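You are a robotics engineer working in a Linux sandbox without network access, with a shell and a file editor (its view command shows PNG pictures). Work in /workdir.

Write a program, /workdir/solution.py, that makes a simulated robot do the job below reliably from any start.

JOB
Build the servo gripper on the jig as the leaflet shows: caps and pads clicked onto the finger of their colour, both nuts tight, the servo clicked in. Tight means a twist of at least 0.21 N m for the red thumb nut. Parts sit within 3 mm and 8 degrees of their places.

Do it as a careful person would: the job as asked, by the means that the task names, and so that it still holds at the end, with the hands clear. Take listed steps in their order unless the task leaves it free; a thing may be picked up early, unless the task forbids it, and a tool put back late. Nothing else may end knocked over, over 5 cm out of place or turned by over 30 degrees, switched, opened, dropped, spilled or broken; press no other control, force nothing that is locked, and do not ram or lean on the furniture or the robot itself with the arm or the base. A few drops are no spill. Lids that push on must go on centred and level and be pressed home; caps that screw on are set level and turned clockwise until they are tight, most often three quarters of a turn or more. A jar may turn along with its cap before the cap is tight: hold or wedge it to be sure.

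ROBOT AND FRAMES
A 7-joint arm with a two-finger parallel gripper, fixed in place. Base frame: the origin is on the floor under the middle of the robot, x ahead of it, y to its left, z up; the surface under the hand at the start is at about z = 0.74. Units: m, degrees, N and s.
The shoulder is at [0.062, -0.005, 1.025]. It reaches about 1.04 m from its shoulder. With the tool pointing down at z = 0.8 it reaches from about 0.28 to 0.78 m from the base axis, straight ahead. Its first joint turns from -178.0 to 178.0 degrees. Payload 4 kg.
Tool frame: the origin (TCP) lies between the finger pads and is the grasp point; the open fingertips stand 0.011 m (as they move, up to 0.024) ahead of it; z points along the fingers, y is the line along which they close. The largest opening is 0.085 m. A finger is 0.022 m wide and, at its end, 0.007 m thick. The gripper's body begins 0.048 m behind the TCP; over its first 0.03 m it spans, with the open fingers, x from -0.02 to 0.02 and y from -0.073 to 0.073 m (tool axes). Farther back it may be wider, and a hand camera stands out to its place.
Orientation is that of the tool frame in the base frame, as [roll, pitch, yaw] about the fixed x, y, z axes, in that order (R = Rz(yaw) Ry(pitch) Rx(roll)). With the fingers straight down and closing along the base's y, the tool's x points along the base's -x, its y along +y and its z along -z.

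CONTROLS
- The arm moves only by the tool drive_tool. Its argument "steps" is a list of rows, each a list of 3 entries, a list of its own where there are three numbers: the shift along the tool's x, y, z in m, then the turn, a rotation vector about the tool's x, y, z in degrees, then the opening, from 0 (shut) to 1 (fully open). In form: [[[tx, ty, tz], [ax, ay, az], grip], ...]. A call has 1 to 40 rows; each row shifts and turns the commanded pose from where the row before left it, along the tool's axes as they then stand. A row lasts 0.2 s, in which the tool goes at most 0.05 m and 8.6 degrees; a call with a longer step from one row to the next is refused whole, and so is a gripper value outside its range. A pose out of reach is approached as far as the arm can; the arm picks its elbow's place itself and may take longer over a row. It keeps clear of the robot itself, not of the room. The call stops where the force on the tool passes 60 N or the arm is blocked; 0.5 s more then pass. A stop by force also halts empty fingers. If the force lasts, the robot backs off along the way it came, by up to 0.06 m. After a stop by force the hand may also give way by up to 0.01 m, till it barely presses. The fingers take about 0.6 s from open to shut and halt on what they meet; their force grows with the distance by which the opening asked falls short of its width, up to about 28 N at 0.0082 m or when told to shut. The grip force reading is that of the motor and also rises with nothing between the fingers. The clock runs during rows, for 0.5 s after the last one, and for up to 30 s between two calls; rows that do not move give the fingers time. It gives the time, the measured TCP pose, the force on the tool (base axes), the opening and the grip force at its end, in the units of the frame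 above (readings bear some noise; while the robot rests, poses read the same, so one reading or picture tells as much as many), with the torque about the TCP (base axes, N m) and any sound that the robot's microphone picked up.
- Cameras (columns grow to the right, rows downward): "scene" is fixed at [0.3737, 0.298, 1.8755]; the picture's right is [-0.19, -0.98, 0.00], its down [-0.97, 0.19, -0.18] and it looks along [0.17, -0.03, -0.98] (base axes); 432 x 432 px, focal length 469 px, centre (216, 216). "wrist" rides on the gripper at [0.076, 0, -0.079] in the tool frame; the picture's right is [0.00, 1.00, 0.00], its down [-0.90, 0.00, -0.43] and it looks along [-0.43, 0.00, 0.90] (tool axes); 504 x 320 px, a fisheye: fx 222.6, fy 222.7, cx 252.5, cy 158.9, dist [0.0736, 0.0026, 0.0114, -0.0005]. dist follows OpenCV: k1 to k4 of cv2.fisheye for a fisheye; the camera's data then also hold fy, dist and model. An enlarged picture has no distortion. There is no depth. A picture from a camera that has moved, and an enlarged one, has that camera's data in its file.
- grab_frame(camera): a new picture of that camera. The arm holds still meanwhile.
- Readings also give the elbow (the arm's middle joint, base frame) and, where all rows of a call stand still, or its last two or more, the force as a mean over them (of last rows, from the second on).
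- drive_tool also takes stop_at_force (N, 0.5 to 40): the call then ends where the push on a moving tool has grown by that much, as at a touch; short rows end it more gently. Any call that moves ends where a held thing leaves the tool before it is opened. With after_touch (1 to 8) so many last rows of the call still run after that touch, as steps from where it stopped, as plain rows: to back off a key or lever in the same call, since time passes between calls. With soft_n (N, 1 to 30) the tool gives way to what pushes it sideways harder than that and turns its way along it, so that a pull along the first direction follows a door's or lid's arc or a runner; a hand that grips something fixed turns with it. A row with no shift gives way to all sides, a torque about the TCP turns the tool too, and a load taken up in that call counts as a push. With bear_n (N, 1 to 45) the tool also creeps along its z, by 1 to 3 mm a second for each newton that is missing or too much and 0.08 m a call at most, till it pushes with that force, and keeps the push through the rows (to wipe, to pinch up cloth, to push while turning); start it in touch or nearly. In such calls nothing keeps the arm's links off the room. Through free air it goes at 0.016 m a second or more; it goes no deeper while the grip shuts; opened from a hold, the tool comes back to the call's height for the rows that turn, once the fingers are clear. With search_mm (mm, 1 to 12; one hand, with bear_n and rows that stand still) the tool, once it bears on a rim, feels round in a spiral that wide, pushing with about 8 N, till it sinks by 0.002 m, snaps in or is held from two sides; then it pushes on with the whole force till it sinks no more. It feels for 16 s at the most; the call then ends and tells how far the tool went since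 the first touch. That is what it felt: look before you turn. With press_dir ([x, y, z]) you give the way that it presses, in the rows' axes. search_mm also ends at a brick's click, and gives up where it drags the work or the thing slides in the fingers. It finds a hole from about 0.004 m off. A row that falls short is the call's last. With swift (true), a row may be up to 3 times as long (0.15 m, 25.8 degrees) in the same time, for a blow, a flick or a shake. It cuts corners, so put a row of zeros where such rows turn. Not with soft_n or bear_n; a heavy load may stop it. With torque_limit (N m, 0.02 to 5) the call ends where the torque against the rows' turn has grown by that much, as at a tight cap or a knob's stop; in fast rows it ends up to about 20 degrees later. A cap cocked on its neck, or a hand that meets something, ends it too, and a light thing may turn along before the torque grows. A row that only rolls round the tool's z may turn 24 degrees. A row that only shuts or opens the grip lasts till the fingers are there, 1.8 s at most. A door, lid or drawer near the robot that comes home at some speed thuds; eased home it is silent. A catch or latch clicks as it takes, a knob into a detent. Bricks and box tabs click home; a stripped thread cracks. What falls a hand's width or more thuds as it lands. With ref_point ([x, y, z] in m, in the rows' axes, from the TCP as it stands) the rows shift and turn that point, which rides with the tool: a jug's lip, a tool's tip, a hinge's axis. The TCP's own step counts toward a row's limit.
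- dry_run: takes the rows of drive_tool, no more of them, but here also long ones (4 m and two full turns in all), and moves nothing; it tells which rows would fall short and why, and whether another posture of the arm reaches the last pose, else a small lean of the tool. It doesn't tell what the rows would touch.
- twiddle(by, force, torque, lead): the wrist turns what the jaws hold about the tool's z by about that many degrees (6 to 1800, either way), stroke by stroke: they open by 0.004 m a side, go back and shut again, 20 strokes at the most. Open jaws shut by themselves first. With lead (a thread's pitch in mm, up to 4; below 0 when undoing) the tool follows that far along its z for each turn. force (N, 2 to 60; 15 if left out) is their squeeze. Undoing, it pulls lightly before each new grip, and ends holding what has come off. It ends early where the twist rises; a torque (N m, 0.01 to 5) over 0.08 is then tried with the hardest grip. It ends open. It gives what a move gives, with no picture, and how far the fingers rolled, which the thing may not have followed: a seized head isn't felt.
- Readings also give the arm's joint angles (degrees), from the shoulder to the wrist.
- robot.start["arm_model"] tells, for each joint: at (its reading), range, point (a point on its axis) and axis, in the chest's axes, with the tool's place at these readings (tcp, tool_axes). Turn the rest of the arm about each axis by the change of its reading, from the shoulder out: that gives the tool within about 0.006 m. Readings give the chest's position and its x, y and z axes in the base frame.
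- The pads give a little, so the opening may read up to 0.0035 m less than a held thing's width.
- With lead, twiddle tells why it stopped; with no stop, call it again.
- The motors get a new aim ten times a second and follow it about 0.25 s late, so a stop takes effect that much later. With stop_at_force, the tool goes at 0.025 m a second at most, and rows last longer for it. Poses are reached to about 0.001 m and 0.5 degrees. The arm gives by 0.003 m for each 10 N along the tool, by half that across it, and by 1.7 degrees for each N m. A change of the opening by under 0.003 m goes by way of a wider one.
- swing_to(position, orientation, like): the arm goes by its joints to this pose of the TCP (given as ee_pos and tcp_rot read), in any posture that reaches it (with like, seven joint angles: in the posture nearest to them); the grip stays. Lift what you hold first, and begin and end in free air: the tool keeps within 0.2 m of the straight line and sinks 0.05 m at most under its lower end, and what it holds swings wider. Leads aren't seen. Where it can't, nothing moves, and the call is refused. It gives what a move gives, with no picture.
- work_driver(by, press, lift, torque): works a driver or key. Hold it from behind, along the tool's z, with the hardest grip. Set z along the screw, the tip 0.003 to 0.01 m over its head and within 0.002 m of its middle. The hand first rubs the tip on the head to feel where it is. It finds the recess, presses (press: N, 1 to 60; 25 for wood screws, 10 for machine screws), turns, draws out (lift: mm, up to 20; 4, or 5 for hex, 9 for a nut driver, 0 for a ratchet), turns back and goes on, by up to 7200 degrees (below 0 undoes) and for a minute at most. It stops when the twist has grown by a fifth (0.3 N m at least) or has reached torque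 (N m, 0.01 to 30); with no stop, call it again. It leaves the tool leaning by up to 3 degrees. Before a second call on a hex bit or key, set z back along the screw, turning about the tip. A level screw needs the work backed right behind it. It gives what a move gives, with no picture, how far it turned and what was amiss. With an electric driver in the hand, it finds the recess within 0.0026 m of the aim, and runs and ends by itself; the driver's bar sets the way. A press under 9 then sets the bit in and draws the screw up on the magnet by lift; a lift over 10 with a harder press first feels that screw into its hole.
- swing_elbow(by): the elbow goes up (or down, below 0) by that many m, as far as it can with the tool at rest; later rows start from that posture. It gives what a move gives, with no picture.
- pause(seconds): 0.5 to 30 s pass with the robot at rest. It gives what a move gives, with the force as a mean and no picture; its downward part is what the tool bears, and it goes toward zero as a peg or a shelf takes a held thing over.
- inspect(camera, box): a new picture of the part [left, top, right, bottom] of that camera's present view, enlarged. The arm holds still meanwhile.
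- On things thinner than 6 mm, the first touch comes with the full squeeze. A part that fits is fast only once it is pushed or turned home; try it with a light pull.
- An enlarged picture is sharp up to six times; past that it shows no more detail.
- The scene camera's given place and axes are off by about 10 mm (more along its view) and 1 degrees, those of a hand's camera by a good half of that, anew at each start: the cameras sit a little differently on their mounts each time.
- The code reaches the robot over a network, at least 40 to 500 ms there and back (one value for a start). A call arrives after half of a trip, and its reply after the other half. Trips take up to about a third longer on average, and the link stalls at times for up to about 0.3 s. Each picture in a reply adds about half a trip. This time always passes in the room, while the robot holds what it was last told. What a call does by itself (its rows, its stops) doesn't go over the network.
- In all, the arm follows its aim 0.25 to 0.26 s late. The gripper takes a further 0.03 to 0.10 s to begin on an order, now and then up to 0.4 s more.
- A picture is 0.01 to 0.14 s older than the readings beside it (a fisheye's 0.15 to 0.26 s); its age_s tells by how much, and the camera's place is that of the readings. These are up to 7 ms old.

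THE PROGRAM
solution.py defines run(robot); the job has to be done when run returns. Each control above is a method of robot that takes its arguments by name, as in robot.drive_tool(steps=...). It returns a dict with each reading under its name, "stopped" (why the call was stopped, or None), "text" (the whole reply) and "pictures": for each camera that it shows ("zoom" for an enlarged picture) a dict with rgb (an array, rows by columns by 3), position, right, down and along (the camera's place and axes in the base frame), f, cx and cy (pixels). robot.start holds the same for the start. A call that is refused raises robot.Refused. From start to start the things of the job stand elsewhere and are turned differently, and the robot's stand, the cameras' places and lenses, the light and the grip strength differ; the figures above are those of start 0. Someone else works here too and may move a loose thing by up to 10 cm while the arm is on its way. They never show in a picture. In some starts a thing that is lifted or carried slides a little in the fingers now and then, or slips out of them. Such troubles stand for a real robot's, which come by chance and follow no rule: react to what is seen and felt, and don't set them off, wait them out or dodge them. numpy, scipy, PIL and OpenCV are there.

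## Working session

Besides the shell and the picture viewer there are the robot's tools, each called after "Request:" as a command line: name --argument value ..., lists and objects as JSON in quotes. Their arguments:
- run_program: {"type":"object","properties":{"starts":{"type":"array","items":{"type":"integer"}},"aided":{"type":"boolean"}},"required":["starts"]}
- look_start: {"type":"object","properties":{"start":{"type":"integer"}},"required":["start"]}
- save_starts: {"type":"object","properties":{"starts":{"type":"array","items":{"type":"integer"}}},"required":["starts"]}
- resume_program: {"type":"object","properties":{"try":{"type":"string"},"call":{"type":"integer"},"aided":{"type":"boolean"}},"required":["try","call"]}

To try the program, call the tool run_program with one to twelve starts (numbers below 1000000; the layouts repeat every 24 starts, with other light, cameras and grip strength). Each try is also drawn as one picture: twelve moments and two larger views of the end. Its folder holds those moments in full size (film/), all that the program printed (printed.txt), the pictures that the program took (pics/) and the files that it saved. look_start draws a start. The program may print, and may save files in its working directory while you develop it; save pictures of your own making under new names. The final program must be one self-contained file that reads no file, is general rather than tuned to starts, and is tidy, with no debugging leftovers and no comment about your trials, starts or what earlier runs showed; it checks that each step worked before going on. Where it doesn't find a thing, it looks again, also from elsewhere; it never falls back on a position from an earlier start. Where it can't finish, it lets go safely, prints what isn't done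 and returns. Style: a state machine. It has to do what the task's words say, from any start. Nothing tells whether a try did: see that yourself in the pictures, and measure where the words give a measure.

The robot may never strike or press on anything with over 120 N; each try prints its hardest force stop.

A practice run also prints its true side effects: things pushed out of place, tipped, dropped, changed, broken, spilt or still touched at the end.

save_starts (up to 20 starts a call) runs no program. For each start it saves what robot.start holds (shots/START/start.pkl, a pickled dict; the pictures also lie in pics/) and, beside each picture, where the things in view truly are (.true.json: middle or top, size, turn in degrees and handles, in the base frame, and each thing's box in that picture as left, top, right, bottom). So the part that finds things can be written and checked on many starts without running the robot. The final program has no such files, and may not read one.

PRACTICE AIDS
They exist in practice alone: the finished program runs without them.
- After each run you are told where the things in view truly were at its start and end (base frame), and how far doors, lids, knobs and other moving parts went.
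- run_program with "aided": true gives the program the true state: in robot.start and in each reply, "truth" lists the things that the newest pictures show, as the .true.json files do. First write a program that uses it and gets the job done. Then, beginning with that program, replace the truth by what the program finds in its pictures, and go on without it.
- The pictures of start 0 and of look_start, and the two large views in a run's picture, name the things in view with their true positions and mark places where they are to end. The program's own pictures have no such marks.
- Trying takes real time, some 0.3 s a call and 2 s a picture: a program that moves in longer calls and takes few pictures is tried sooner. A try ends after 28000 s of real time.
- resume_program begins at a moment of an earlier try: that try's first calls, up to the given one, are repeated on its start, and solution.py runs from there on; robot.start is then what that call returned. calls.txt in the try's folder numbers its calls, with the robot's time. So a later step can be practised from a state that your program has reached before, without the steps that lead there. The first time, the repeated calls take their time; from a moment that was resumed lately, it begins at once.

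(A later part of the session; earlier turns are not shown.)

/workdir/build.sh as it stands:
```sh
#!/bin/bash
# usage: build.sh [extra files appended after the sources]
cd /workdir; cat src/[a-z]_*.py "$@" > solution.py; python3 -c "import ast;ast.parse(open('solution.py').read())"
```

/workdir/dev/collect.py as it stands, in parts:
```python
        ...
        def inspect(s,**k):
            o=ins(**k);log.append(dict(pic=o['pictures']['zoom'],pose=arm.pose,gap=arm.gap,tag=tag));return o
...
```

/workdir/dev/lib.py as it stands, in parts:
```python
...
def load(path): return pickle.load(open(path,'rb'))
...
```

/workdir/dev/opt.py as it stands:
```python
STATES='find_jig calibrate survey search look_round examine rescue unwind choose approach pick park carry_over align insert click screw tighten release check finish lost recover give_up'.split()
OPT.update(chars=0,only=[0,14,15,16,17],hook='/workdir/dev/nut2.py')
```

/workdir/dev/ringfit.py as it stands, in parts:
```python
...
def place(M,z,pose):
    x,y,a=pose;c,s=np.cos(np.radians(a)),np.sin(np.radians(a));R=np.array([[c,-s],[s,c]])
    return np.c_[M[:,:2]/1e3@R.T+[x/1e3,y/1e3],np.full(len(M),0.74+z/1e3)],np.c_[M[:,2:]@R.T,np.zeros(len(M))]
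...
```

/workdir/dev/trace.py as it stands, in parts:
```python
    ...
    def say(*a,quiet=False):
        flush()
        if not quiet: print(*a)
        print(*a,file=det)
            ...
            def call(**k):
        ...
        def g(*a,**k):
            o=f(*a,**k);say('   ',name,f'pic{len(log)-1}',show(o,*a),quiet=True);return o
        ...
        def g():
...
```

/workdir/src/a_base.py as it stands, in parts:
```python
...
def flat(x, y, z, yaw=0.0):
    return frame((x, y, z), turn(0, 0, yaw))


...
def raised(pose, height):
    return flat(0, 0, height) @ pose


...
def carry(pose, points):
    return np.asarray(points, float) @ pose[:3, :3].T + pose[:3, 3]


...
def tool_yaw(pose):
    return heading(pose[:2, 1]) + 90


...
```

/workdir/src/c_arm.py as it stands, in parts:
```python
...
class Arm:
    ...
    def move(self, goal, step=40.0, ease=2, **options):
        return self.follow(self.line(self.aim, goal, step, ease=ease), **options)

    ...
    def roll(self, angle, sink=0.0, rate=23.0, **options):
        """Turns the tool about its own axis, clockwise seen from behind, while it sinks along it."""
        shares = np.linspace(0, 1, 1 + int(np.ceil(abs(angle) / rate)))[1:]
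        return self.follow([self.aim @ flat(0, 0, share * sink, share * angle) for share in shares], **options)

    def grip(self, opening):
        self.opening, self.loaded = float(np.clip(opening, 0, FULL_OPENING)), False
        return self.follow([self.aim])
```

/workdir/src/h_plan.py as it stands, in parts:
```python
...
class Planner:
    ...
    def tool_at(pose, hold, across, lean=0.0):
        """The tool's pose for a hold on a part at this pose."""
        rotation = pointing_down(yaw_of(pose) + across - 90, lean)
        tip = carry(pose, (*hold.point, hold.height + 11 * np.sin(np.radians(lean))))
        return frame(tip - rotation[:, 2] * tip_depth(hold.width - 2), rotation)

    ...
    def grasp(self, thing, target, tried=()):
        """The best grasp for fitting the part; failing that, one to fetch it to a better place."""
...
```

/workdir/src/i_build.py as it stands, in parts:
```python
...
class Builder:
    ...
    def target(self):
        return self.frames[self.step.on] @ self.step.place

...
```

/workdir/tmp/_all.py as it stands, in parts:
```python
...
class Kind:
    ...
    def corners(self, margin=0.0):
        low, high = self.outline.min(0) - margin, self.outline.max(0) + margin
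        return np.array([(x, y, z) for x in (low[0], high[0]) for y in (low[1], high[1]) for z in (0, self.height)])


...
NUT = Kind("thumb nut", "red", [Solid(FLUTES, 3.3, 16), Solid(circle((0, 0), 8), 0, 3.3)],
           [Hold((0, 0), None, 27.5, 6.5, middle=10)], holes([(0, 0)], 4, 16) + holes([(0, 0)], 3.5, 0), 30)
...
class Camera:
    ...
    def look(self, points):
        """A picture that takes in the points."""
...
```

Request:
run_program --starts '[50,55,57,74,75,76,79,83]'

```text
start 50: the program ran to its end; ended at 713 s after 263 calls; force stops 0; side effects: none; picture: runs/023_start50/film.png
truly, at the start (base frame, m): black palm plate middle [0.372, 0.352, 0.759], turned -38.0 degrees; orange finger middle [0.585, 0.048, 0.754], turned -63.0 degrees; orange gear arm middle [0.711, 0.191, 0.745], turned -45.0 degrees; white link middle [0.94, 0.107, 0.745], turned 11.0 degrees; green finger middle [0.2, 0.503, 0.754], turned 163.0 degrees; green gear arm middle [0.482, 0.469, 0.745], turned -78.0 degrees; white link middle [0.457, 0.661, 0.745], turned -8.0 degrees; brass pinion middle [0.738, 0.08, 0.749], turned 136.0 degrees; blue cover plate middle [0.328, 0.468, 0.747], turned -42.0 degrees; metal spacer middle [0.78, -0.005, 0.746], turned 141.0 degrees; orange retaining cap middle [0.719, 0.029, 0.747], turned -90.0 degrees; orange retaining cap middle [0.818, 0.019, 0.747], turned -92.0 degrees; orange fingertip pad middle [0.792, 0.144, 0.75], turned -153.0 degrees; green retaining cap middle [0.641, -0.015, 0.747], turned 39.0 degrees; green retaining cap middle [0.623, -0.092, 0.747], turned -62.0 degrees; green fingertip pad middle [0.764, -0.05, 0.75], turned -130.0 degrees
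truly, at the end (base frame, m): black palm plate middle [0.505, 0.251, 0.767], turned -45.0 degrees; orange finger middle [0.585, 0.048, 0.754], turned -63.0 degrees; orange gear arm middle [0.711, 0.191, 0.745], turned -45.0 degrees; white link middle [0.94, 0.107, 0.745], turned 11.0 degrees; green finger middle [0.2, 0.503, 0.754], turned 163.0 degrees; green gear arm middle [0.482, 0.469, 0.745], turned -78.0 degrees; white link middle [0.457, 0.661, 0.745], turned -8.0 degrees; brass pinion middle [0.738, 0.08, 0.749], turned 136.0 degrees; blue cover plate middle [0.505, 0.251, 0.777], turned -45.0 degrees; orange retaining cap middle [0.719, 0.029, 0.747], turned -90.0 degrees; orange retaining cap middle [0.818, 0.019, 0.747], turned -92.0 degrees; orange fingertip pad middle [0.792, 0.144, 0.75], turned -153.0 degrees; green retaining cap middle [0.641, -0.015, 0.747], turned 39.0 degrees; green retaining cap middle [0.623, -0.092, 0.747], turned -62.0 degrees; green fingertip pad middle [0.764, -0.05, 0.75], turned -130.0 degrees; red thumb nut middle [0.562, 0.308, 0.786], turned 78.0 degrees
    find_jig calibrate survey
    14 palm @37: insert
    15 spacer @56: insert
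    16 spacer @76: park insert
    17 cover @110: insert
    height 5.6 g
   #180 359s twiddle F[-1.2 0.1 -0.4] Tz -0.01 g41.4 rel[-0.7 0.9 -0.2 -0.0 -0.7 12.5] q7 -20 fingers rolled: 12.0 / strokes: 2 / stopped: the twist at th
    TW 0.3 12.0 2 rose to the torque ask
   #182 400s twiddle F[-0.5 0.3 0.6] Tz 0.02 g41.5 rel[0.5 1.6 0.3 0.3 -0.6 56.9] q7 -50 fingers rolled: 273.0 / strokes: 5 / stopped: the twist at t
    TW 0.3 273.0 5 rose to the torque ask
    18 thumb nut @130: insert screw
    forced miss
    height 5.5 g
   #251 578s twiddle F[-0.1 -0.8 0.0] Tz 0.03 g40.6 rel[-0.8 0.2 -1.3 -0.1 -0.3 77.3] q7 -69 fingers rolled: 300.0 / strokes: 5
    TW 0.3 300.0 5 
   #253 594s twiddle F[-0.3 0.4 -0.7] Tz 0.00 g41.5 rel[-1.2 -1.5 -0.4 -0.0 -0.0 75.7] q7 -69 fingers rolled: 58.0 / strokes: 2 / stopped: the twist at th
    TW 0.3 58.0 2 rose to the torque ask
   #255 622s twiddle F[-0.2 0.3 -0.9] Tz 0.00 g41.1 rel[-1.4 -0.2 -0.2 0.2 -0.3 -164.5] q7 -165 fingers rolled: 300.0 / strokes: 3
    TW 0.3 300.0 3 
   #257 706s twiddle F[0.0 0.2 -0.1] Tz 0.02 g40.8 rel[-1.0 -0.5 -2.8 0.1 -0.8 -54.4] q7 30 fingers rolled: 255.0 / strokes: 9 / stopped: the twist at t
    TW 0.3 255.0 9 rose to the torque ask
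    19 thumb nut @187: park insert screw
The gripper is built.
    20 end @262: finish
END done 20 calls 263 pics 33 real 1006

start 55: the program ran to its end; ended at 962 s after 342 calls; force stops 0; side effects: none; picture: runs/023_start55/film.png
truly, at the start (base frame, m): black palm plate middle [0.206, 0.45, 0.759], turned -45.0 degrees; orange finger middle [0.44, 0.24, 0.754], turned -54.0 degrees; orange gear arm middle [0.559, 0.358, 0.745], turned -122.0 degrees; white link middle [0.613, 0.03, 0.745], turned -97.0 degrees; green finger middle [0.008, 0.589, 0.754], turned -118.0 degrees; green gear arm middle [0.269, 0.624, 0.745], turned 59.0 degrees; white link middle [0.282, 0.768, 0.745], turned 144.0 degrees; brass pinion middle [0.551, 0.06, 0.749], turned -59.0 degrees; blue cover plate middle [0.145, 0.522, 0.747], turned -47.0 degrees; metal spacer middle [0.553, 0.187, 0.746], turned 113.0 degrees; metal spacer middle [0.467, 0.123, 0.746], turned -40.0 degrees; orange retaining cap middle [0.236, 0.331, 0.747], turned 40.0 degrees; orange retaining cap middle [0.537, 0.122, 0.747], turned 132.0 degrees; orange fingertip pad middle [0.788, 0.328, 0.75], turned 65.0 degrees; green retaining cap middle [0.606, 0.135, 0.747], turned 124.0 degrees; green retaining cap middle [0.493, 0.16, 0.747], turned 73.0 degrees
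truly, at the end (base frame, m): black palm plate middle [0.364, 0.392, 0.767], turned -45.0 degrees; orange finger middle [0.44, 0.24, 0.754], turned -54.0 degrees; orange gear arm middle [0.559, 0.358, 0.745], turned -122.0 degrees; white link middle [0.613, 0.03, 0.745], turned -97.0 degrees; green finger middle [0.008, 0.589, 0.754], turned -118.0 degrees; green gear arm middle [0.269, 0.624, 0.745], turned 59.0 degrees; white link middle [0.282, 0.768, 0.745], turned 144.0 degrees; brass pinion middle [0.551, 0.06, 0.749], turned -59.0 degrees; blue cover plate middle [0.364, 0.393, 0.777], turned -45.0 degrees; orange retaining cap middle [0.236, 0.331, 0.747], turned 40.0 degrees; orange retaining cap middle [0.537, 0.122, 0.747], turned 132.0 degrees; orange fingertip pad middle [0.788, 0.328, 0.75], turned 65.0 degrees; green retaining cap middle [0.606, 0.135, 0.747], turned 124.0 degrees; green retaining cap middle [0.493, 0.16, 0.747], turned 73.0 degrees; green fingertip pad middle [0.599, 0.307, 0.75], turned 148.0 degrees; red thumb nut middle [0.421, 0.449, 0.786], turned -164.0 degrees
    find_jig calibrate survey
   #46 104s d9 F[1.2 -1.1 -0.2] Tz -0.02 g0.2 at[355 396 789] q7 -19 stopped in row 8: the held thing left the tool; the commande
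    14 palm @37: lost <1.16 11d z5> rescue park <1.36 0d z-0> unwind insert
    15 spacer @101: insert
    16 spacer @122: insert insert
    17 cover @149: insert
   #178 360s d14 F[-2.0 2.7 0.7] Tz 0.00 g0.1 at[519 364 817] q7 -4 stopped in row 8: the held thing left the tool; the commande
    height 5.8 g
   #240 549s twiddle F[0.1 -0.1 -0.3] Tz 0.02 g41.5 rel[-1.2 1.4 0.3 0.1 -0.1 51.3] q7 -58 fingers rolled: 300.0 / strokes: 4
    TW 0.3 300.0 4 
   #242 601s twiddle F[-0.8 -1.3 -0.6] Tz -0.01 g42.6 rel[-1.9 1.0 0.3 0.3 -0.9 -12.7] q7 -3 fingers rolled: 220.0 / strokes: 6 / stopped: the twist at t
    TW 0.3 220.0 6 rose to the torque ask
   #244 642s twiddle F[-0.5 -0.4 0.1] Tz -0.03 g41.6 rel[-0.6 0.6 -0.8 0.4 -0.5 -34.3] q7 16 fingers rolled: 245.0 / strokes: 5 / stopped: the twist at t
    TW 0.3 245.0 5 rose to the torque ask
    18 thumb nut @169: lost <1.35 0d z-0> insert screw
   #260 668s d18 F[-0.5 0.8 -0.3] Tz 0.02 g0.1 at[450 268 816] q7 1 stopped in row 11: the held thing left the tool; the command
    forced miss
    height 5.8 g
   #330 846s twiddle F[-0.5 0.0 0.1] Tz -0.01 g41.5 rel[-3.4 -2.3 -0.1 -0.1 0.0 -147.2] q7 -175 fingers rolled: 300.0 / strokes: 2
    TW 0.3 300.0 2 
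   #332 872s twiddle F[-0.4 0.1 0.5] Tz -0.01 g41.5 rel[-2.6 -1.7 -0.5 0.2 0.2 47.2] q7 -45 fingers rolled: 68.0 / strokes: 2 / stopped: the twist at th
    TW 0.3 68.0 2 rose to the torque ask
   #334 908s twiddle F[0.9 0.0 -0.2] Tz 0.01 g41.5 rel[-2.5 -2.1 -1.2 0.7 0.6 107.4] q7 -95 fingers rolled: 300.0 / strokes: 5
    TW 0.3 300.0 5 
   #336 954s twiddle F[-0.9 0.1 0.3] Tz -0.04 g41.0 rel[-1.9 -1.7 -0.5 0.3 -0.5 -7.9] q7 -7 fingers rolled: 160.0 / strokes: 6 / stopped: the twist at t
    TW 0.3 160.0 6 rose to the torque ask
    19 thumb nut @249: lost <1.34 0d z0> insert screw
The gripper is built.
    20 end @341: finish
END done 20 calls 342 pics 50 real 1322

start 57: the program ran to its end; ended at 622 s after 275 calls; force stops 0; side effects: none; picture: runs/023_start57/film.png
truly, at the start (base frame, m): black palm plate middle [0.293, 0.354, 0.759], turned -44.0 degrees; orange finger middle [0.573, 0.114, 0.754], turned 136.0 degrees; orange gear arm middle [0.727, 0.219, 0.745], turned -35.0 degrees; white link middle [0.897, 0.203, 0.745], turned 45.0 degrees; green finger middle [0.377, 0.688, 0.754], turned 53.0 degrees; green gear arm middle [0.421, 0.488, 0.745], turned -31.0 degrees; white link middle [0.356, 0.582, 0.745], turned -39.0 degrees; brass pinion middle [0.673, 0.391, 0.749], turned 165.0 degrees; blue cover plate middle [0.249, 0.491, 0.747], turned -61.0 degrees; metal spacer middle [0.627, 0.227, 0.746], turned 73.0 degrees; metal spacer middle [0.806, 0.172, 0.746], turned -15.0 degrees; orange retaining cap middle [0.444, 0.068, 0.747], turned 7.0 degrees; orange retaining cap middle [0.719, 0.129, 0.747], turned 45.0 degrees; orange fingertip pad middle [0.639, 0.011, 0.75], turned -139.0 degrees; green retaining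 cap middle [0.706, 0.021, 0.747], turned -145.0 degrees; green retaining cap middle [0.817, 0.116, 0.747], turned -1.0 degrees
truly, at the end (base frame, m): black palm plate middle [0.47, 0.287, 0.767], turned -45.0 degrees; orange finger middle [0.573, 0.114, 0.754], turned 136.0 degrees; orange gear arm middle [0.727, 0.219, 0.745], turned -35.0 degrees; white link middle [0.897, 0.203, 0.745], turned 45.0 degrees; green finger middle [0.377, 0.688, 0.754], turned 53.0 degrees; green gear arm middle [0.421, 0.488, 0.745], turned -31.0 degrees; white link middle [0.356, 0.582, 0.745], turned -39.0 degrees; brass pinion middle [0.673, 0.391, 0.749], turned 165.0 degrees; blue cover plate middle [0.471, 0.287, 0.777], turned -45.0 degrees; orange retaining cap middle [0.444, 0.068, 0.747], turned 7.0 degrees; orange retaining cap middle [0.719, 0.129, 0.747], turned 45.0 degrees; orange fingertip pad middle [0.639, 0.011, 0.75], turned -139.0 degrees; green retaining cap middle [0.706, 0.021, 0.747], turned -145.0 degrees; green retaining cap middle [0.817, 0.116, 0.747], turned -1.0 degrees; green fingertip pad middle [0.622, -0.086, 0.75], turned -128.0 degrees; red thumb nut middle [0.414, 0.23, 0.786], turned -24.0 degrees
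    find_jig calibrate survey
    14 palm @37: insert insert
    15 spacer @65: insert
    16 spacer @87: park insert
    17 cover @134: insert
    height 6.0 g
   #202 423s twiddle F[0.0 -0.4 -0.4] Tz 0.03 g40.7 rel[-0.3 1.4 -0.3 0.1 -0.6 26.6] q7 -39 fingers rolled: 11.0 / strokes: 2 / stopped: the twist at th
    TW 0.3 11.0 2 rose to the torque ask
   #204 436s twiddle F[0.5 1.0 0.3] Tz 0.02 g41.0 rel[-1.2 0.7 0.5 -0.2 -0.2 33.2] q7 -44 fingers rolled: 2.0 / strokes: 2 / stopped: the twist at the
    TW 0.3 2.0 2 rose to the torque ask
    18 thumb nut @156: insert screw
    forced miss
    height 19.5 g
    forced miss
   #234 497s d3 F[0.2 1.7 5.9] Tz 0.00 g27.0 rel[0.6 -1.4 -4.0 -0.2 0.4 0.5] q7 -4 the tool went since the first touch: [-0.001, 0.0015, -0.003
    height 4.0 g
   #267 601s twiddle F[-0.4 -0.2 -0.1] Tz -0.01 g41.1 rel[-2.9 -1.8 1.4 -0.2 -0.5 52.4] q7 -35 fingers rolled: 11.0 / strokes: 2 / stopped: the twist at th
    TW 0.3 11.0 2 rose to the torque ask
   #269 614s twiddle F[0.1 0.0 -0.1] Tz 0.00 g41.1 rel[-3.3 -2.4 1.1 -0.5 -0.6 58.5] q7 -40 fingers rolled: 1.0 / strokes: 2 / stopped: the twist at the
    TW 0.3 1.0 2 rose to the torque ask
    19 thumb nut @209: insert insert screw
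The gripper is built.
    20 end @274: finish
END done 20 calls 275 pics 37 real 874

start 74: the program ran to its end; ended at 572 s after 270 calls; force stops 0; side effects: none; picture: runs/023_start74/film.png
truly, at the start (base frame, m): black palm plate middle [0.372, 0.352, 0.759], turned -38.0 degrees; orange finger middle [0.585, 0.048, 0.754], turned -63.0 degrees; orange gear arm middle [0.711, 0.191, 0.745], turned -45.0 degrees; white link middle [0.94, 0.107, 0.745], turned 11.0 degrees; green finger middle [0.2, 0.503, 0.754], turned 163.0 degrees; green gear arm middle [0.482, 0.469, 0.745], turned -78.0 degrees; white link middle [0.457, 0.661, 0.745], turned -8.0 degrees; brass pinion middle [0.738, 0.08, 0.749], turned 136.0 degrees; blue cover plate middle [0.328, 0.468, 0.747], turned -42.0 degrees; metal spacer middle [0.684, 0.124, 0.746], turned 19.0 degrees; metal spacer middle [0.78, -0.005, 0.746], turned 141.0 degrees; orange retaining cap middle [0.719, 0.029, 0.747], turned -90.0 degrees; orange retaining cap middle [0.818, 0.019, 0.747], turned -92.0 degrees; orange fingertip pad middle [0.792, 0.144, 0.75], turned -153.0 degrees; green retaining cap middle [0.641, -0.015, 0.747], turned 39.0 degrees; green retaining cap middle [0.623, -0.092, 0.747], turned -62.0 degrees
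truly, at the end (base frame, m): black palm plate middle [0.506, 0.251, 0.767], turned -45.0 degrees; orange finger middle [0.585, 0.048, 0.754], turned -63.0 degrees; orange gear arm middle [0.711, 0.191, 0.745], turned -45.0 degrees; white link middle [0.94, 0.107, 0.745], turned 11.0 degrees; green finger middle [0.2, 0.503, 0.754], turned 163.0 degrees; green gear arm middle [0.482, 0.469, 0.745], turned -78.0 degrees; white link middle [0.457, 0.661, 0.745], turned -8.0 degrees; brass pinion middle [0.738, 0.08, 0.749], turned 136.0 degrees; blue cover plate middle [0.505, 0.251, 0.777], turned -45.0 degrees; orange retaining cap middle [0.719, 0.029, 0.747], turned -90.0 degrees; orange retaining cap middle [0.818, 0.019, 0.747], turned -92.0 degrees; orange fingertip pad middle [0.792, 0.144, 0.75], turned -153.0 degrees; green retaining cap middle [0.641, -0.015, 0.747], turned 39.0 degrees; green retaining cap middle [0.623, -0.092, 0.747], turned -62.0 degrees; green fingertip pad middle [0.764, -0.05, 0.75], turned -130.0 degrees; red thumb nut middle [0.562, 0.308, 0.786], turned 72.0 degrees
    find_jig calibrate survey
    14 palm @37: insert
    15 spacer @57: insert
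    16 spacer @78: park insert
    17 cover @110: insert
    height 5.8 g
   #181 359s twiddle F[0.9 0.0 0.3] Tz -0.01 g40.6 rel[-0.4 0.8 -1.3 0.1 -0.4 14.9] q7 -14 fingers rolled: 11.0 / strokes: 2 / stopped: the twist at th
    TW 0.3 11.0 2 rose to the torque ask
   #183 371s twiddle F[0.1 0.6 -0.7] Tz -0.01 g40.6 rel[-1.3 -0.1 -1.9 -0.0 -0.4 20.7] q7 -19 fingers rolled: 2.0 / strokes: 2 / stopped: the twist at the
    TW 0.3 2.0 2 rose to the torque ask
    18 thumb nut @131: insert screw
    forced miss
    height 20.4 g
    forced miss
   #229 451s d3 F[0.0 -1.7 4.6] Tz 0.00 g26.9 rel[-0.4 -1.2 -4.4 0.0 -0.2 0.0] q7 -1 the tool went since the first touch: [-0.0017, 0.0007, -0.00
    height 4.4 g
   #262 552s twiddle F[0.5 0.6 0.3] Tz 0.03 g41.2 rel[-2.4 -1.1 -1.8 -0.1 -0.2 51.6] q7 -32 fingers rolled: 11.0 / strokes: 2 / stopped: the twist at th
    TW 0.3 11.0 2 rose to the torque ask
   #264 564s twiddle F[-0.3 0.4 -0.7] Tz 0.01 g41.2 rel[-2.7 -1.5 -0.8 -0.4 -0.7 57.7] q7 -37 fingers rolled: 2.0 / strokes: 2 / stopped: the twist at the
    TW 0.3 2.0 2 rose to the torque ask
    19 thumb nut @188: park insert insert screw
The gripper is built.
    20 end @269: finish
END done 20 calls 270 pics 34 real 843

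start 75: the program ran to its end; ended at 671 s after 289 calls; force stops 0; side effects: none; picture: runs/023_start75/film.png
truly, at the start (base frame, m): black palm plate middle [0.237, 0.512, 0.759], turned -48.0 degrees; orange finger middle [0.494, 0.238, 0.754], turned -34.0 degrees; orange gear arm middle [0.609, 0.369, 0.745], turned 80.0 degrees; white link middle [0.741, 0.177, 0.745], turned -87.0 degrees; green finger middle [0.028, 0.651, 0.754], turned 77.0 degrees; green gear arm middle [0.305, 0.736, 0.745], turned 70.0 degrees; white link middle [0.209, 0.809, 0.745], turned 11.0 degrees; brass pinion middle [0.674, 0.142, 0.749], turned -155.0 degrees; blue cover plate middle [0.168, 0.614, 0.747], turned -43.0 degrees; metal spacer middle [0.814, 0.351, 0.746], turned -45.0 degrees; metal spacer middle [0.691, 0.422, 0.746], turned 163.0 degrees; orange retaining cap middle [0.445, 0.289, 0.747], turned -147.0 degrees; orange retaining cap middle [0.622, 0.053, 0.747], turned 50.0 degrees; orange fingertip pad middle [0.712, 0.492, 0.75], turned -91.0 degrees; green retaining cap middle [0.763, 0.405, 0.747], turned -106.0 degrees; green retaining cap middle [0.606, 0.102, 0.747], turned -114.0 degrees
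truly, at the end (base frame, m): black palm plate middle [0.399, 0.428, 0.767], turned -45.0 degrees; orange finger middle [0.494, 0.238, 0.754], turned -34.0 degrees; orange gear arm middle [0.609, 0.369, 0.745], turned 80.0 degrees; white link middle [0.741, 0.177, 0.745], turned -87.0 degrees; green finger middle [0.028, 0.651, 0.754], turned 77.0 degrees; green gear arm middle [0.305, 0.736, 0.745], turned 70.0 degrees; white link middle [0.209, 0.809, 0.745], turned 11.0 degrees; brass pinion middle [0.674, 0.142, 0.749], turned -155.0 degrees; blue cover plate middle [0.399, 0.428, 0.777], turned -45.0 degrees; orange retaining cap middle [0.445, 0.289, 0.747], turned -147.0 degrees; orange retaining cap middle [0.622, 0.053, 0.747], turned 50.0 degrees; orange fingertip pad middle [0.712, 0.492, 0.75], turned -91.0 degrees; green retaining cap middle [0.763, 0.405, 0.747], turned -106.0 degrees; green retaining cap middle [0.606, 0.102, 0.747], turned -114.0 degrees; green fingertip pad middle [0.405, 0.249, 0.75], turned -16.0 degrees; red thumb nut middle [0.456, 0.485, 0.786], turned -170.0 degrees
    find_jig calibrate survey
    14 palm @37: insert
    15 spacer @56: park insert
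   #130 257s d3 F[0.2 0.1 0.5] Tz -0.02 g16.0 rel[-1.7 -0.7 0.3 0.5 1.3 -0.3] q7 -17 the tool went since the first touch: [-0.0011, -0.0012, -0.0
    16 spacer @92: park insert insert
    17 cover @135: insert
    height 5.7 g
   #220 478s twiddle F[-0.3 -0.2 -0.2] Tz 0.01 g40.9 rel[0.4 0.2 1.4 -0.0 -0.4 17.3] q7 -39 fingers rolled: 11.0 / strokes: 2 / stopped: the twist at th
    TW 0.3 11.0 2 rose to the torque ask
   #222 491s twiddle F[0.9 0.4 0.1] Tz -0.04 g40.9 rel[-0.5 0.5 0.4 0.1 -0.4 22.8] q7 -43 fingers rolled: 1.0 / strokes: 2 / stopped: the twist at the
    TW 0.3 1.0 2 rose to the torque ask
    18 thumb nut @171: insert screw
    forced miss
    height 20.0 g
    forced miss
   #248 548s d3 F[-0.2 2.1 0.2] Tz -0.02 g27.2 rel[-3.5 -2.5 -3.9 0.0 1.1 0.1] q7 -35 the tool went since the first touch: [-0.0063, -0.0013, -0.0
    height 3.8 g
   #281 651s twiddle F[0.1 -0.7 -0.9] Tz 0.01 g41.3 rel[-1.0 -2.7 -0.4 -0.2 -0.2 22.6] q7 -29 fingers rolled: 11.0 / strokes: 2 / stopped: the twist at th
    TW 0.3 11.0 2 rose to the torque ask
   #283 663s twiddle F[-0.1 -0.1 -0.6] Tz 0.02 g41.3 rel[-1.2 -2.1 1.6 -0.0 -0.5 27.5] q7 -32 fingers rolled: 2.0 / strokes: 2 / stopped: the twist at the
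    TW 0.3 2.0 2 rose to the torque ask
    19 thumb nut @227: insert insert screw
The gripper is built.
    20 end @288: finish
END done 20 calls 289 pics 38 real 943

start 76: the program ran to its end; ended at 1059 s after 260 calls; force stops 0; side effects: none; picture: runs/023_start76/film.png
truly, at the start (base frame, m): black palm plate middle [0.322, 0.455, 0.759], turned -45.0 degrees; orange finger middle [0.501, 0.19, 0.754], turned -44.0 degrees; orange gear arm middle [0.745, 0.251, 0.745], turned -141.0 degrees; white link middle [0.686, 0.077, 0.745], turned -163.0 degrees; green finger middle [0.148, 0.565, 0.754], turned -28.0 degrees; green gear arm middle [0.405, 0.589, 0.745], turned 152.0 degrees; white link middle [0.351, 0.745, 0.745], turned -95.0 degrees; brass pinion middle [0.63, 0.152, 0.749], turned 139.0 degrees; blue cover plate middle [0.249, 0.501, 0.747], turned -42.0 degrees; metal spacer middle [0.598, 0.247, 0.746], turned -53.0 degrees; metal spacer middle [0.697, 0.316, 0.746], turned 42.0 degrees; orange retaining cap middle [0.606, 0.047, 0.747], turned -69.0 degrees; orange fingertip pad middle [0.653, 0.348, 0.75], turned 146.0 degrees; green retaining cap middle [0.7, 0.158, 0.747], turned -144.0 degrees; green fingertip pad middle [0.784, 0.146, 0.75], turned 115.0 degrees; red thumb nut middle [0.665, 0.221, 0.748], turned -136.0 degrees
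truly, at the end (base frame, m): black palm plate middle [0.47, 0.357, 0.767], turned -45.0 degrees; orange finger middle [0.501, 0.19, 0.754], turned -44.0 degrees; orange gear arm middle [0.745, 0.251, 0.745], turned -141.0 degrees; white link middle [0.686, 0.077, 0.745], turned -163.0 degrees; green finger middle [0.148, 0.565, 0.754], turned -28.0 degrees; green gear arm middle [0.405, 0.589, 0.745], turned 152.0 degrees; white link middle [0.351, 0.745, 0.745], turned -95.0 degrees; brass pinion middle [0.63, 0.152, 0.749], turned 139.0 degrees; blue cover plate middle [0.47, 0.357, 0.777], turned -45.0 degrees; orange retaining cap middle [0.606, 0.047, 0.747], turned -69.0 degrees; orange retaining cap middle [0.727, 0.012, 0.747], turned -36.0 degrees; orange fingertip pad middle [0.653, 0.348, 0.75], turned 146.0 degrees; green retaining cap middle [0.7, 0.158, 0.747], turned -144.0 degrees; green retaining cap middle [0.662, -0.049, 0.747], turned 68.0 degrees; green fingertip pad middle [0.784, 0.146, 0.75], turned 115.0 degrees; red thumb nut middle [0.413, 0.301, 0.786], turned -139.0 degrees
ers rolled: 300.0 / strokes: 3
    TW 0.3 300.0 3 
   #175 477s twiddle F[0.3 0.2 0.0] Tz -0.01 g41.4 rel[0.6 0.2 -1.8 0.4 -0.2 156.0] q7 -152 fingers rolled: 300.0 / strokes: 5
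    TW 0.3 300.0 5 
   #177 510s twiddle F[-0.2 0.5 0.8] Tz -0.04 g41.4 rel[0.2 1.9 -0.6 0.1 0.1 96.3] q7 -100 fingers rolled: 300.0 / strokes: 3
    TW 0.3 300.0 3 
   #179 546s twiddle F[0.6 -0.5 0.4] Tz -0.03 g41.2 rel[0.5 1.6 -0.5 0.1 -0.7 35.5] q7 -46 fingers rolled: 300.0 / strokes: 3
    TW 0.3 300.0 3 
   #181 590s twiddle F[0.0 -0.5 0.0] Tz 0.03 g41.9 rel[1.7 0.2 -1.4 0.2 0.2 161.7] q7 -157 fingers rolled: 300.0 / strokes: 6
    TW 0.25 300.0 6 
   #183 628s twiddle F[0.3 0.5 -1.5] Tz 0.02 g41.9 rel[0.3 1.3 -0.3 0.3 -0.7 4.7] q7 -19 fingers rolled: 199.0 / strokes: 4 / stopped: the twist at t
    TW 0.25 199.0 4 rose to the torque ask
   #185 661s twiddle F[0.4 -0.7 0.2] Tz 0.01 g41.9 rel[1.0 -0.7 -0.5 -0.1 -0.7 135.5] q7 -134 fingers rolled: 300.0 / strokes: 5
    TW 0.25 300.0 5 
   #187 686s twiddle F[1.0 1.3 -0.3] Tz 0.01 g42.6 rel[1.3 1.0 -0.9 -0.3 -0.2 5.2] q7 -20 fingers rolled: 45.0 / strokes: 2 / stopped: the twist at th
    TW 0.25 45.0 2 rose to the torque ask
    18 thumb nut @123: insert screw
    forced miss
    height 6.1 g
   #242 857s twiddle F[0.8 0.0 0.8] Tz 0.00 g40.9 rel[-1.3 -1.4 -1.0 0.0 0.0 56.9] q7 -26 fingers rolled: 300.0 / strokes: 4
    TW 0.3 300.0 4 
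   #244 902s twiddle F[0.8 0.4 0.1] Tz -0.01 g41.4 rel[-2.0 -1.6 -0.2 0.3 -0.2 116.3] q7 -88 fingers rolled: 300.0 / strokes: 6
    TW 0.3 300.0 6 
   #246 946s twiddle F[-0.5 0.4 -0.1] Tz -0.01 g41.4 rel[-2.1 -1.3 -0.4 0.0 -0.4 55.8] q7 -43 fingers rolled: 300.0 / strokes: 4
    TW 0.3 300.0 4 
   #248 972s twiddle F[0.1 0.1 -0.4] Tz -0.02 g41.4 rel[-2.4 -1.2 -0.5 -0.4 -0.0 175.5] q7 -140 fingers rolled: 300.0 / strokes: 3
    TW 0.3 300.0 3 
   #250 1008s twiddle F[-0.5 0.4 0.0] Tz 0.02 g41.4 rel[-2.1 -1.5 -1.1 0.2 0.3 115.3] q7 -92 fingers rolled: 300.0 / strokes: 3
    TW 0.3 300.0 3 
   #252 1025s twiddle F[-0.2 -0.2 0.4] Tz 0.00 g40.9 rel[-1.6 -1.7 0.1 -0.6 -0.0 173.9] q7 -139 fingers rolled: 49.0 / strokes: 2 / stopped: the twist at th
    TW 0.25 49.0 2 rose to the torque ask
   #254 1049s twiddle F[-1.0 0.1 0.2] Tz -0.04 g40.9 rel[-2.6 -2.0 0.3 -0.0 0.2 51.8] q7 -43 fingers rolled: 49.0 / strokes: 2 / stopped: the twist at th
    TW 0.25 49.0 2 rose to the torque ask
    19 thumb nut @192: insert screw
The gripper is built.
    20 end @259: finish
END done 20 calls 260 pics 32 real 1456

start 79: the program ran to its end; ended at 602 s after 275 calls; force stops 0; side effects: none; picture: runs/023_start79/film.png
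truly, at the start (base frame, m): black palm plate middle [0.206, 0.45, 0.759], turned -45.0 degrees; orange finger middle [0.44, 0.24, 0.754], turned -54.0 degrees; orange gear arm middle [0.559, 0.358, 0.745], turned -122.0 degrees; white link middle [0.613, 0.03, 0.745], turned -97.0 degrees; green finger middle [0.008, 0.589, 0.754], turned -118.0 degrees; green gear arm middle [0.27, 0.624, 0.745], turned 59.0 degrees; white link middle [0.282, 0.768, 0.745], turned 144.0 degrees; brass pinion middle [0.551, 0.06, 0.749], turned -59.0 degrees; blue cover plate middle [0.145, 0.522, 0.747], turned -47.0 degrees; metal spacer middle [0.553, 0.187, 0.746], turned 113.0 degrees; metal spacer middle [0.467, 0.123, 0.746], turned -40.0 degrees; orange retaining cap middle [0.236, 0.331, 0.747], turned 40.0 degrees; orange retaining cap middle [0.537, 0.122, 0.747], turned 132.0 degrees; orange fingertip pad middle [0.788, 0.328, 0.75], turned 65.0 degrees; green retaining cap middle [0.606, 0.134, 0.747], turned 124.0 degrees; green retaining cap middle [0.493, 0.16, 0.747], turned 73.0 degrees
truly, at the end (base frame, m): black palm plate middle [0.364, 0.392, 0.767], turned -45.0 degrees; orange finger middle [0.44, 0.24, 0.754], turned -54.0 degrees; orange gear arm middle [0.559, 0.358, 0.745], turned -122.0 degrees; white link middle [0.613, 0.03, 0.745], turned -97.0 degrees; green finger middle [0.008, 0.589, 0.754], turned -118.0 degrees; green gear arm middle [0.27, 0.624, 0.745], turned 59.0 degrees; white link middle [0.282, 0.768, 0.745], turned 144.0 degrees; brass pinion middle [0.551, 0.06, 0.749], turned -59.0 degrees; blue cover plate middle [0.364, 0.392, 0.777], turned -45.0 degrees; orange retaining cap middle [0.236, 0.331, 0.747], turned 40.0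 degrees; orange retaining cap middle [0.537, 0.122, 0.747], turned 132.0 degrees; orange fingertip pad middle [0.788, 0.328, 0.75], turned 65.0 degrees; green retaining cap middle [0.606, 0.134, 0.747], turned 124.0 degrees; green retaining cap middle [0.493, 0.16, 0.747], turned 73.0 degrees; green fingertip pad middle [0.599, 0.307, 0.75], turned 148.0 degrees; red thumb nut middle [0.42, 0.449, 0.786], turned 164.0 degrees
    find_jig calibrate survey
    14 palm @37: insert
   #66 129s d14 F[0.1 -0.4 -0.2] Tz 0.04 g0.0 at[421 449 827] q7 -2 stopped in row 14: the held thing left the tool; the command
    15 spacer @57: lost <0.87 0d z8> rescue park <1.38 1d z0> insert
    16 spacer @123: insert
    17 cover @143: insert
    height 5.9 g
   #209 429s twiddle F[-0.2 -0.6 -1.8] Tz -0.03 g40.9 rel[-1.2 0.8 -0.2 0.0 -0.4 9.4] q7 -20 fingers rolled: 1.0 / strokes: 2 / stopped: the twist at the
    TW 0.3 1.0 2 rose to the torque ask
   #211 441s twiddle F[-0.5 1.3 -0.5] Tz 0.01 g40.9 rel[-0.2 1.2 -0.5 -0.1 -0.6 16.3] q7 -25 fingers rolled: 2.0 / strokes: 2 / stopped: the twist at the
    TW 0.3 2.0 2 rose to the torque ask
    18 thumb nut @163: insert screw
    forced miss
    height 6.7 g
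   #267 582s twiddle F[0.1 -1.2 -0.1] Tz -0.01 g41.4 rel[-1.6 -1.9 -1.6 0.2 -0.2 -59.9] q7 69 fingers rolled: 11.0 / strokes: 2 / stopped: the twist at th
    TW 0.3 11.0 2 rose to the torque ask
   #269 594s twiddle F[0.7 0.1 -0.5] Tz 0.01 g41.4 rel[-2.2 -1.8 -0.9 0.2 -0.3 -54.3] q7 64 fingers rolled: 2.0 / strokes: 2 / stopped: the twist at the
    TW 0.3 2.0 2 rose to the torque ask
    19 thumb nut @216: insert screw
The gripper is built.
    20 end @274: finish
END done 20 calls 275 pics 39 real 880

start 83: the program ran to its end; ended at 563 s after 242 calls; force stops 0; side effects: none; picture: runs/023_start83/film.png
truly, at the start (base frame, m): black palm plate middle [0.291, 0.491, 0.759], turned -54.0 degrees; orange finger middle [0.497, 0.202, 0.754], turned -41.0 degrees; orange gear arm middle [0.628, 0.31, 0.745], turned -54.0 degrees; white link middle [0.774, 0.192, 0.745], turned 86.0 degrees; green finger middle [0.116, 0.607, 0.754], turned -83.0 degrees; green gear arm middle [0.403, 0.639, 0.745], turned 111.0 degrees; white link middle [0.211, 0.717, 0.745], turned 168.0 degrees; brass pinion middle [0.849, 0.26, 0.749], turned -16.0 degrees; blue cover plate middle [0.208, 0.535, 0.747], turned -44.0 degrees; metal spacer middle [0.676, 0.168, 0.746], turned 48.0 degrees; metal spacer middle [0.604, 0.394, 0.746], turned -84.0 degrees; orange retaining cap middle [0.623, 0.205, 0.747], turned -26.0 degrees; orange retaining cap middle [0.643, 0.138, 0.747], turned 170.0 degrees; orange fingertip pad middle [0.514, 0.128, 0.75], turned 63.0 degrees; green retaining cap middle [0.688, 0.211, 0.747], turned -29.0 degrees; green retaining cap middle [0.454, 0.248, 0.747], turned 31.0 degrees
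truly, at the end (base frame, m): black palm plate middle [0.435, 0.393, 0.767], turned -45.0 degrees; orange finger middle [0.497, 0.202, 0.754], turned -41.0 degrees; orange gear arm middle [0.628, 0.31, 0.745], turned -54.0 degrees; white link middle [0.774, 0.192, 0.745], turned 86.0 degrees; green finger middle [0.116, 0.607, 0.754], turned -83.0 degrees; green gear arm middle [0.403, 0.639, 0.745], turned 111.0 degrees; white link middle [0.211, 0.717, 0.745], turned 168.0 degrees; brass pinion middle [0.849, 0.26, 0.749], turned -16.0 degrees; blue cover plate middle [0.435, 0.393, 0.777], turned -45.0 degrees; orange retaining cap middle [0.623, 0.205, 0.747], turned -26.0 degrees; orange retaining cap middle [0.643, 0.138, 0.747], turned 170.0 degrees; orange fingertip pad middle [0.514, 0.128, 0.75], turned 63.0 degrees; green retaining cap middle [0.688, 0.211, 0.747], turned -29.0 degrees; green retaining cap middle [0.454, 0.248, 0.747], turned 31.0 degrees; green fingertip pad middle [0.721, 0.13, 0.75], turned -60.0 degrees; red thumb nut middle [0.491, 0.449, 0.786], turned 138.0 degrees
    find_jig calibrate survey
    14 palm @37: insert
    15 spacer @57: insert
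    16 spacer @79: insert
    17 cover @101: insert
    height 5.4 g
   #170 372s twiddle F[0.5 -0.2 0.5] Tz 0.03 g41.1 rel[-0.8 -0.5 0.6 -0.2 -0.1 10.5] q7 -20 fingers rolled: 1.0 / strokes: 2 / stopped: the twist at the
    TW 0.3 1.0 2 rose to the torque ask
   #172 384s twiddle F[0.0 0.3 -0.1] Tz 0.00 g41.1 rel[-0.3 -0.7 -0.7 -0.1 -0.2 15.1] q7 -24 fingers rolled: 2.0 / strokes: 2 / stopped: the twist at the
    TW 0.3 2.0 2 rose to the torque ask
    18 thumb nut @123: insert screw
    forced miss
    height 20.3 g
    forced miss
   #201 439s d3 F[0.8 0.5 0.8] Tz -0.01 g27.1 rel[-1.7 -3.1 -5.1 -0.7 0.8 0.6] q7 -7 the tool went since the first touch: [-0.0038, 0.0009, -0.00
    height 5.1 g
   #234 542s twiddle F[-0.5 0.0 0.7] Tz -0.02 g40.9 rel[-1.9 -4.4 -2.7 -0.3 -0.2 54.4] q7 -35 fingers rolled: 32.0 / strokes: 2 / stopped: the twist at th
    TW 0.3 32.0 2 rose to the torque ask
   #236 554s twiddle F[0.4 -0.2 -0.1] Tz -0.01 g41.3 rel[-1.5 -3.4 -1.4 -0.2 0.1 62.0] q7 -41 fingers rolled: 2.0 / strokes: 2 / stopped: the twist at the
    TW 0.3 2.0 2 rose to the torque ask
    19 thumb nut @177: insert insert screw
The gripper is built.
    20 end @241: finish
END done 20 calls 242 pics 32 real 795
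```

```bash
cd /workdir && cat > dev/nut2.py <<'E'
arm=B.arm
def centre(dz=0): arm.move(raised(B.planner.tool_at(flat(*B.place[:3,3]),B.grasp.hold,tool_yaw(arm.aim)+90),dz),3,0)
def truth(tag):
    arm.grip(50)
    B.camera.look(carry(B.place,NUT.corners(3)))
    t=robot.inspect(camera='wrist',box=[215,150,290,240]).get('truth') or []
    n=[x for x in t if 'nut' in x['name'] and np.linalg.norm(1000*np.array(x['centre'][:2])-B.target[:2,3])<10]
    say('    ',tag,'nut',n[0]['yaw'] if n else None);arm.grip(38)
def back(): 
    arm.roll(30*round(arm.joints[6]/30-2) or 30)
def steps(n,a,tag):
    arm.grip(0);T=[];g=[]
    for i in range(n):
        arm.roll(a);r=robot.pause(seconds=0.5);T.append(r['torque'][2]);g.append(r['finger_gap']*1000)
    say('    ',tag,'F',r['grasp_force'],'T',' '.join('%.0f'%(100*x) for x in T),'g %.1f-%.1f'%(min(g),max(g)))
def tighten():
    centre();truth('start')
    steps(14,4,'slow');truth('after slow');back();centre()
    for i in range(2):
        r=arm.call('twiddle',by=120,force=15,torque=0.3,lead=1);arm.opening=arm.gap;centre()
    truth('after twiddle');back();centre()
    arm.grip(0);arm.roll(92);truth('after fast');back();centre(-5)
    steps(10,4,'deep');truth('after deep');back();centre()
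    arm.grip(0);arm.move(arm.aim@flat(3,0,0),3,0);say('     side',arm.force.round());steps(10,4,'side');truth('after side');back();centre()
    return B.release
B.tighten=tighten
E
sed -i "s#^OPT.update.*#OPT.update(chars=0,only=[0,14,15,16,17],hook='/workdir/dev/nut2.py')#" dev/opt.py; ./build.sh dev/trace.py; python3 - <<'E'
import pickle,glob
for f in sorted(glob.glob('/workdir/runs/023_*/start.pkl')):
    s=pickle.load(open(f,'rb'));print(f[14:26],[k for k in s if k not in('pictures',)][:30] if '50' in f else '')
E
```

```text
023_start50/ ['stopped', 'text', 'clock', 'ee_pos', 'tcp_rot', 'ft_force', 'torque', 'finger_gap', 'grasp_force', 'joint angles', 'elbow', 'chest position', 'chest axes', 'arm_model']
023_start55/ 
023_start57/ 
023_start74/ 
023_start75/ 
023_start76/ 
023_start79/ 
023_start83/ 
```

Request:
run_program --starts '[76,50,74]' --aided true

```text
start 76: the program ran to its end; ended at 532 s after 218 calls; force stops 0; side effects: gr nut on the floor; picture: runs/024_start76/film.png
truly, at the start (base frame, m): black palm plate middle [0.322, 0.455, 0.759], turned -45.0 degrees; orange finger middle [0.501, 0.19, 0.754], turned -44.0 degrees; orange gear arm middle [0.745, 0.251, 0.745], turned -141.0 degrees; white link middle [0.686, 0.077, 0.745], turned -163.0 degrees; green finger middle [0.148, 0.565, 0.754], turned -28.0 degrees; green gear arm middle [0.405, 0.589, 0.745], turned 152.0 degrees; white link middle [0.351, 0.745, 0.745], turned -95.0 degrees; brass pinion middle [0.63, 0.152, 0.749], turned 139.0 degrees; blue cover plate middle [0.249, 0.501, 0.747], turned -42.0 degrees; metal spacer middle [0.598, 0.247, 0.746], turned -53.0 degrees; metal spacer middle [0.697, 0.316, 0.746], turned 42.0 degrees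; orange retaining cap middle [0.606, 0.047, 0.747], turned -69.0 degrees; orange fingertip pad middle [0.653, 0.348, 0.75], turned 146.0 degrees; green retaining cap middle [0.7, 0.158, 0.747], turned -144.0 degrees; green fingertip pad middle [0.784, 0.146, 0.75], turned 115.0 degrees; red thumb nut middle [0.665, 0.221, 0.748], turned -136.0 degrees
truly, at the end (base frame, m): black palm plate middle [0.47, 0.357, 0.767], turned -45.0 degrees; orange finger middle [0.501, 0.19, 0.754], turned -44.0 degrees; orange gear arm middle [0.745, 0.251, 0.745], turned -141.0 degrees; white link middle [0.686, 0.077, 0.745], turned -163.0 degrees; green finger middle [0.148, 0.565, 0.754], turned -28.0 degrees; green gear arm middle [0.405, 0.589, 0.745], turned 152.0 degrees; white link middle [0.351, 0.745, 0.745], turned -95.0 degrees; brass pinion middle [0.63, 0.152, 0.749], turned 139.0 degrees; blue cover plate middle [0.47, 0.358, 0.777], turned -45.0 degrees; orange fingertip pad middle [0.653, 0.348, 0.75], turned 146.0 degrees; green retaining cap middle [0.7, 0.158, 0.747], turned -144.0 degrees; green fingertip pad middle [0.784, 0.146, 0.75], turned 115.0 degrees; red thumb nut middle [0.665, 0.221, 0.748], turned -136.0 degrees; gripper servo middle [0.9, 0.217, 0.759], turned -146.0 degrees; wheel hub middle [0.201, 0.781, 0.783], turned -45.0 degrees; hub thumb nut middle [0.124, 0.704, 0.749], turned -135.0 degrees
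    find_jig calibrate survey
    15 palm @37: insert
    16 spacer @61: insert
    17 spacer @80: search insert
    18 cover @120: insert
Stopped: no thumb nut is found that the hand can take. Not fitted: thumb nut.
    19 thumb nut @140: lost search search search search search search <-0.07 90d z24> search search search search search search search search search search search search search give_up(no thumb nut is found that the hand can take)
END done 19 calls 218 pics 53 real 558

start 50: the program ran to its end; ended at 480 s after 297 calls; force stops 0; side effects: none; picture: runs/024_start50/film.png
truly, at the start (base frame, m): black palm plate middle [0.372, 0.352, 0.759], turned -38.0 degrees; orange finger middle [0.585, 0.048, 0.754], turned -63.0 degrees; orange gear arm middle [0.711, 0.191, 0.745], turned -45.0 degrees; white link middle [0.94, 0.107, 0.745], turned 11.0 degrees; green finger middle [0.2, 0.503, 0.754], turned 163.0 degrees; green gear arm middle [0.482, 0.469, 0.745], turned -78.0 degrees; white link middle [0.457, 0.661, 0.745], turned -8.0 degrees; brass pinion middle [0.738, 0.08, 0.749], turned 136.0 degrees; blue cover plate middle [0.328, 0.468, 0.747], turned -42.0 degrees; metal spacer middle [0.78, -0.005, 0.746], turned 141.0 degrees; orange retaining cap middle [0.719, 0.029, 0.747], turned -90.0 degrees; orange retaining cap middle [0.818, 0.019, 0.747], turned -92.0 degrees; orange fingertip pad middle [0.792, 0.144, 0.75], turned -153.0 degrees; green retaining cap middle [0.641, -0.015, 0.747], turned 39.0 degrees; green retaining cap middle [0.623, -0.092, 0.747], turned -62.0 degrees; green fingertip pad middle [0.764, -0.05, 0.75], turned -130.0 degrees
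truly, at the end (base frame, m): black palm plate middle [0.505, 0.251, 0.767], turned -45.0 degrees; orange finger middle [0.585, 0.048, 0.754], turned -63.0 degrees; orange gear arm middle [0.711, 0.191, 0.745], turned -45.0 degrees; white link middle [0.94, 0.107, 0.745], turned 11.0 degrees; green finger middle [0.2, 0.503, 0.754], turned 163.0 degrees; green gear arm middle [0.482, 0.469, 0.745], turned -78.0 degrees; white link middle [0.457, 0.661, 0.745], turned -8.0 degrees; brass pinion middle [0.738, 0.08, 0.749], turned 136.0 degrees; blue cover plate middle [0.505, 0.251, 0.777], turned -45.0 degrees; orange retaining cap middle [0.719, 0.029, 0.747], turned -90.0 degrees; orange retaining cap middle [0.818, 0.019, 0.747], turned -92.0 degrees; orange fingertip pad middle [0.792, 0.144, 0.75], turned -153.0 degrees; green retaining cap middle [0.641, -0.015, 0.747], turned 39.0 degrees; green retaining cap middle [0.623, -0.092, 0.747], turned -62.0 degrees; green fingertip pad middle [0.764, -0.05, 0.75], turned -130.0 degrees; red thumb nut middle [0.562, 0.308, 0.786], turned 73.0 degrees
    find_jig calibrate survey
    15 palm @37: insert
    16 spacer @56: insert
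    17 spacer @77: park insert
    18 cover @109: insert
     start nut None
     slow F 22.0 T 8 8 11 13 14 19 11 18 9 7 5 8 11 13 g 27.2-28.0
     after slow nut None
     after twiddle nut None
     after fast nut None
     deep F 21.4 T 23 20 12 13 11 17 20 20 14 20 g 26.8-28.0
     after deep nut None
     side [ 3. -2. -0.]
     side F 21.4 T 11 9 7 6 15 22 21 20 15 10 g 27.0-27.9
     after side nut None
    19 thumb nut @131: insert screw
The gripper is built.
    20 end @256: finish
END done 20 calls 257 pics 35 real 581

start 74: the program ran to its end; ended at 482 s after 304 calls; force stops 0; side effects: none; picture: runs/024_start74/film.png
truly, at the start (base frame, m): black palm plate middle [0.372, 0.352, 0.759], turned -38.0 degrees; orange finger middle [0.585, 0.048, 0.754], turned -63.0 degrees; orange gear arm middle [0.711, 0.191, 0.745], turned -45.0 degrees; white link middle [0.94, 0.107, 0.745], turned 11.0 degrees; green finger middle [0.2, 0.503, 0.754], turned 163.0 degrees; green gear arm middle [0.482, 0.469, 0.745], turned -78.0 degrees; white link middle [0.457, 0.661, 0.745], turned -8.0 degrees; brass pinion middle [0.738, 0.08, 0.749], turned 136.0 degrees; blue cover plate middle [0.328, 0.468, 0.747], turned -42.0 degrees; metal spacer middle [0.684, 0.124, 0.746], turned 19.0 degrees; metal spacer middle [0.78, -0.005, 0.746], turned 141.0 degrees; orange retaining cap middle [0.719, 0.029, 0.747], turned -90.0 degrees; orange retaining cap middle [0.818, 0.019, 0.747], turned -92.0 degrees; orange fingertip pad middle [0.792, 0.144, 0.75], turned -153.0 degrees; green retaining cap middle [0.641, -0.015, 0.747], turned 39.0 degrees; green retaining cap middle [0.623, -0.092, 0.747], turned -62.0 degrees
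truly, at the end (base frame, m): black palm plate middle [0.505, 0.251, 0.767], turned -45.0 degrees; orange finger middle [0.585, 0.048, 0.754], turned -63.0 degrees; orange gear arm middle [0.711, 0.191, 0.745], turned -45.0 degrees; white link middle [0.94, 0.107, 0.745], turned 11.0 degrees; green finger middle [0.2, 0.503, 0.754], turned 163.0 degrees; green gear arm middle [0.482, 0.469, 0.745], turned -78.0 degrees; white link middle [0.457, 0.661, 0.745], turned -8.0 degrees; brass pinion middle [0.738, 0.08, 0.749], turned 136.0 degrees; blue cover plate middle [0.505, 0.252, 0.777], turned -45.0 degrees; orange retaining cap middle [0.719, 0.029, 0.747], turned -90.0 degrees; orange retaining cap middle [0.818, 0.019, 0.747], turned -92.0 degrees; orange fingertip pad middle [0.792, 0.144, 0.75], turned -153.0 degrees; green retaining cap middle [0.641, -0.015, 0.747], turned 39.0 degrees; green retaining cap middle [0.623, -0.092, 0.747], turned -62.0 degrees; green fingertip pad middle [0.764, -0.05, 0.75], turned -130.0 degrees; red thumb nut middle [0.561, 0.308, 0.786], turned 66.0 degrees
    find_jig calibrate survey
    15 palm @37: insert
    16 spacer @56: insert
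    17 spacer @78: park insert
    18 cover @111: insert insert
     start nut None
     slow F 32.8 T 10 8 10 15 19 24 28 36 22 17 17 13 5 10 g 27.0-27.9
     after slow nut None
     after twiddle nut None
     after fast nut None
     deep F 32.4 T 22 24 14 12 7 1 22 30 25 27 g 27.3-28.2
     after deep nut None
     side [-2. -4.  1.]
     side F 33.0 T 16 16 4 11 5 23 32 21 21 14 g 27.5-27.9
     after side nut None
    19 thumb nut @139: insert screw
The gripper is built.
    20 end @263: finish
END done 20 calls 264 pics 36 real 609
```

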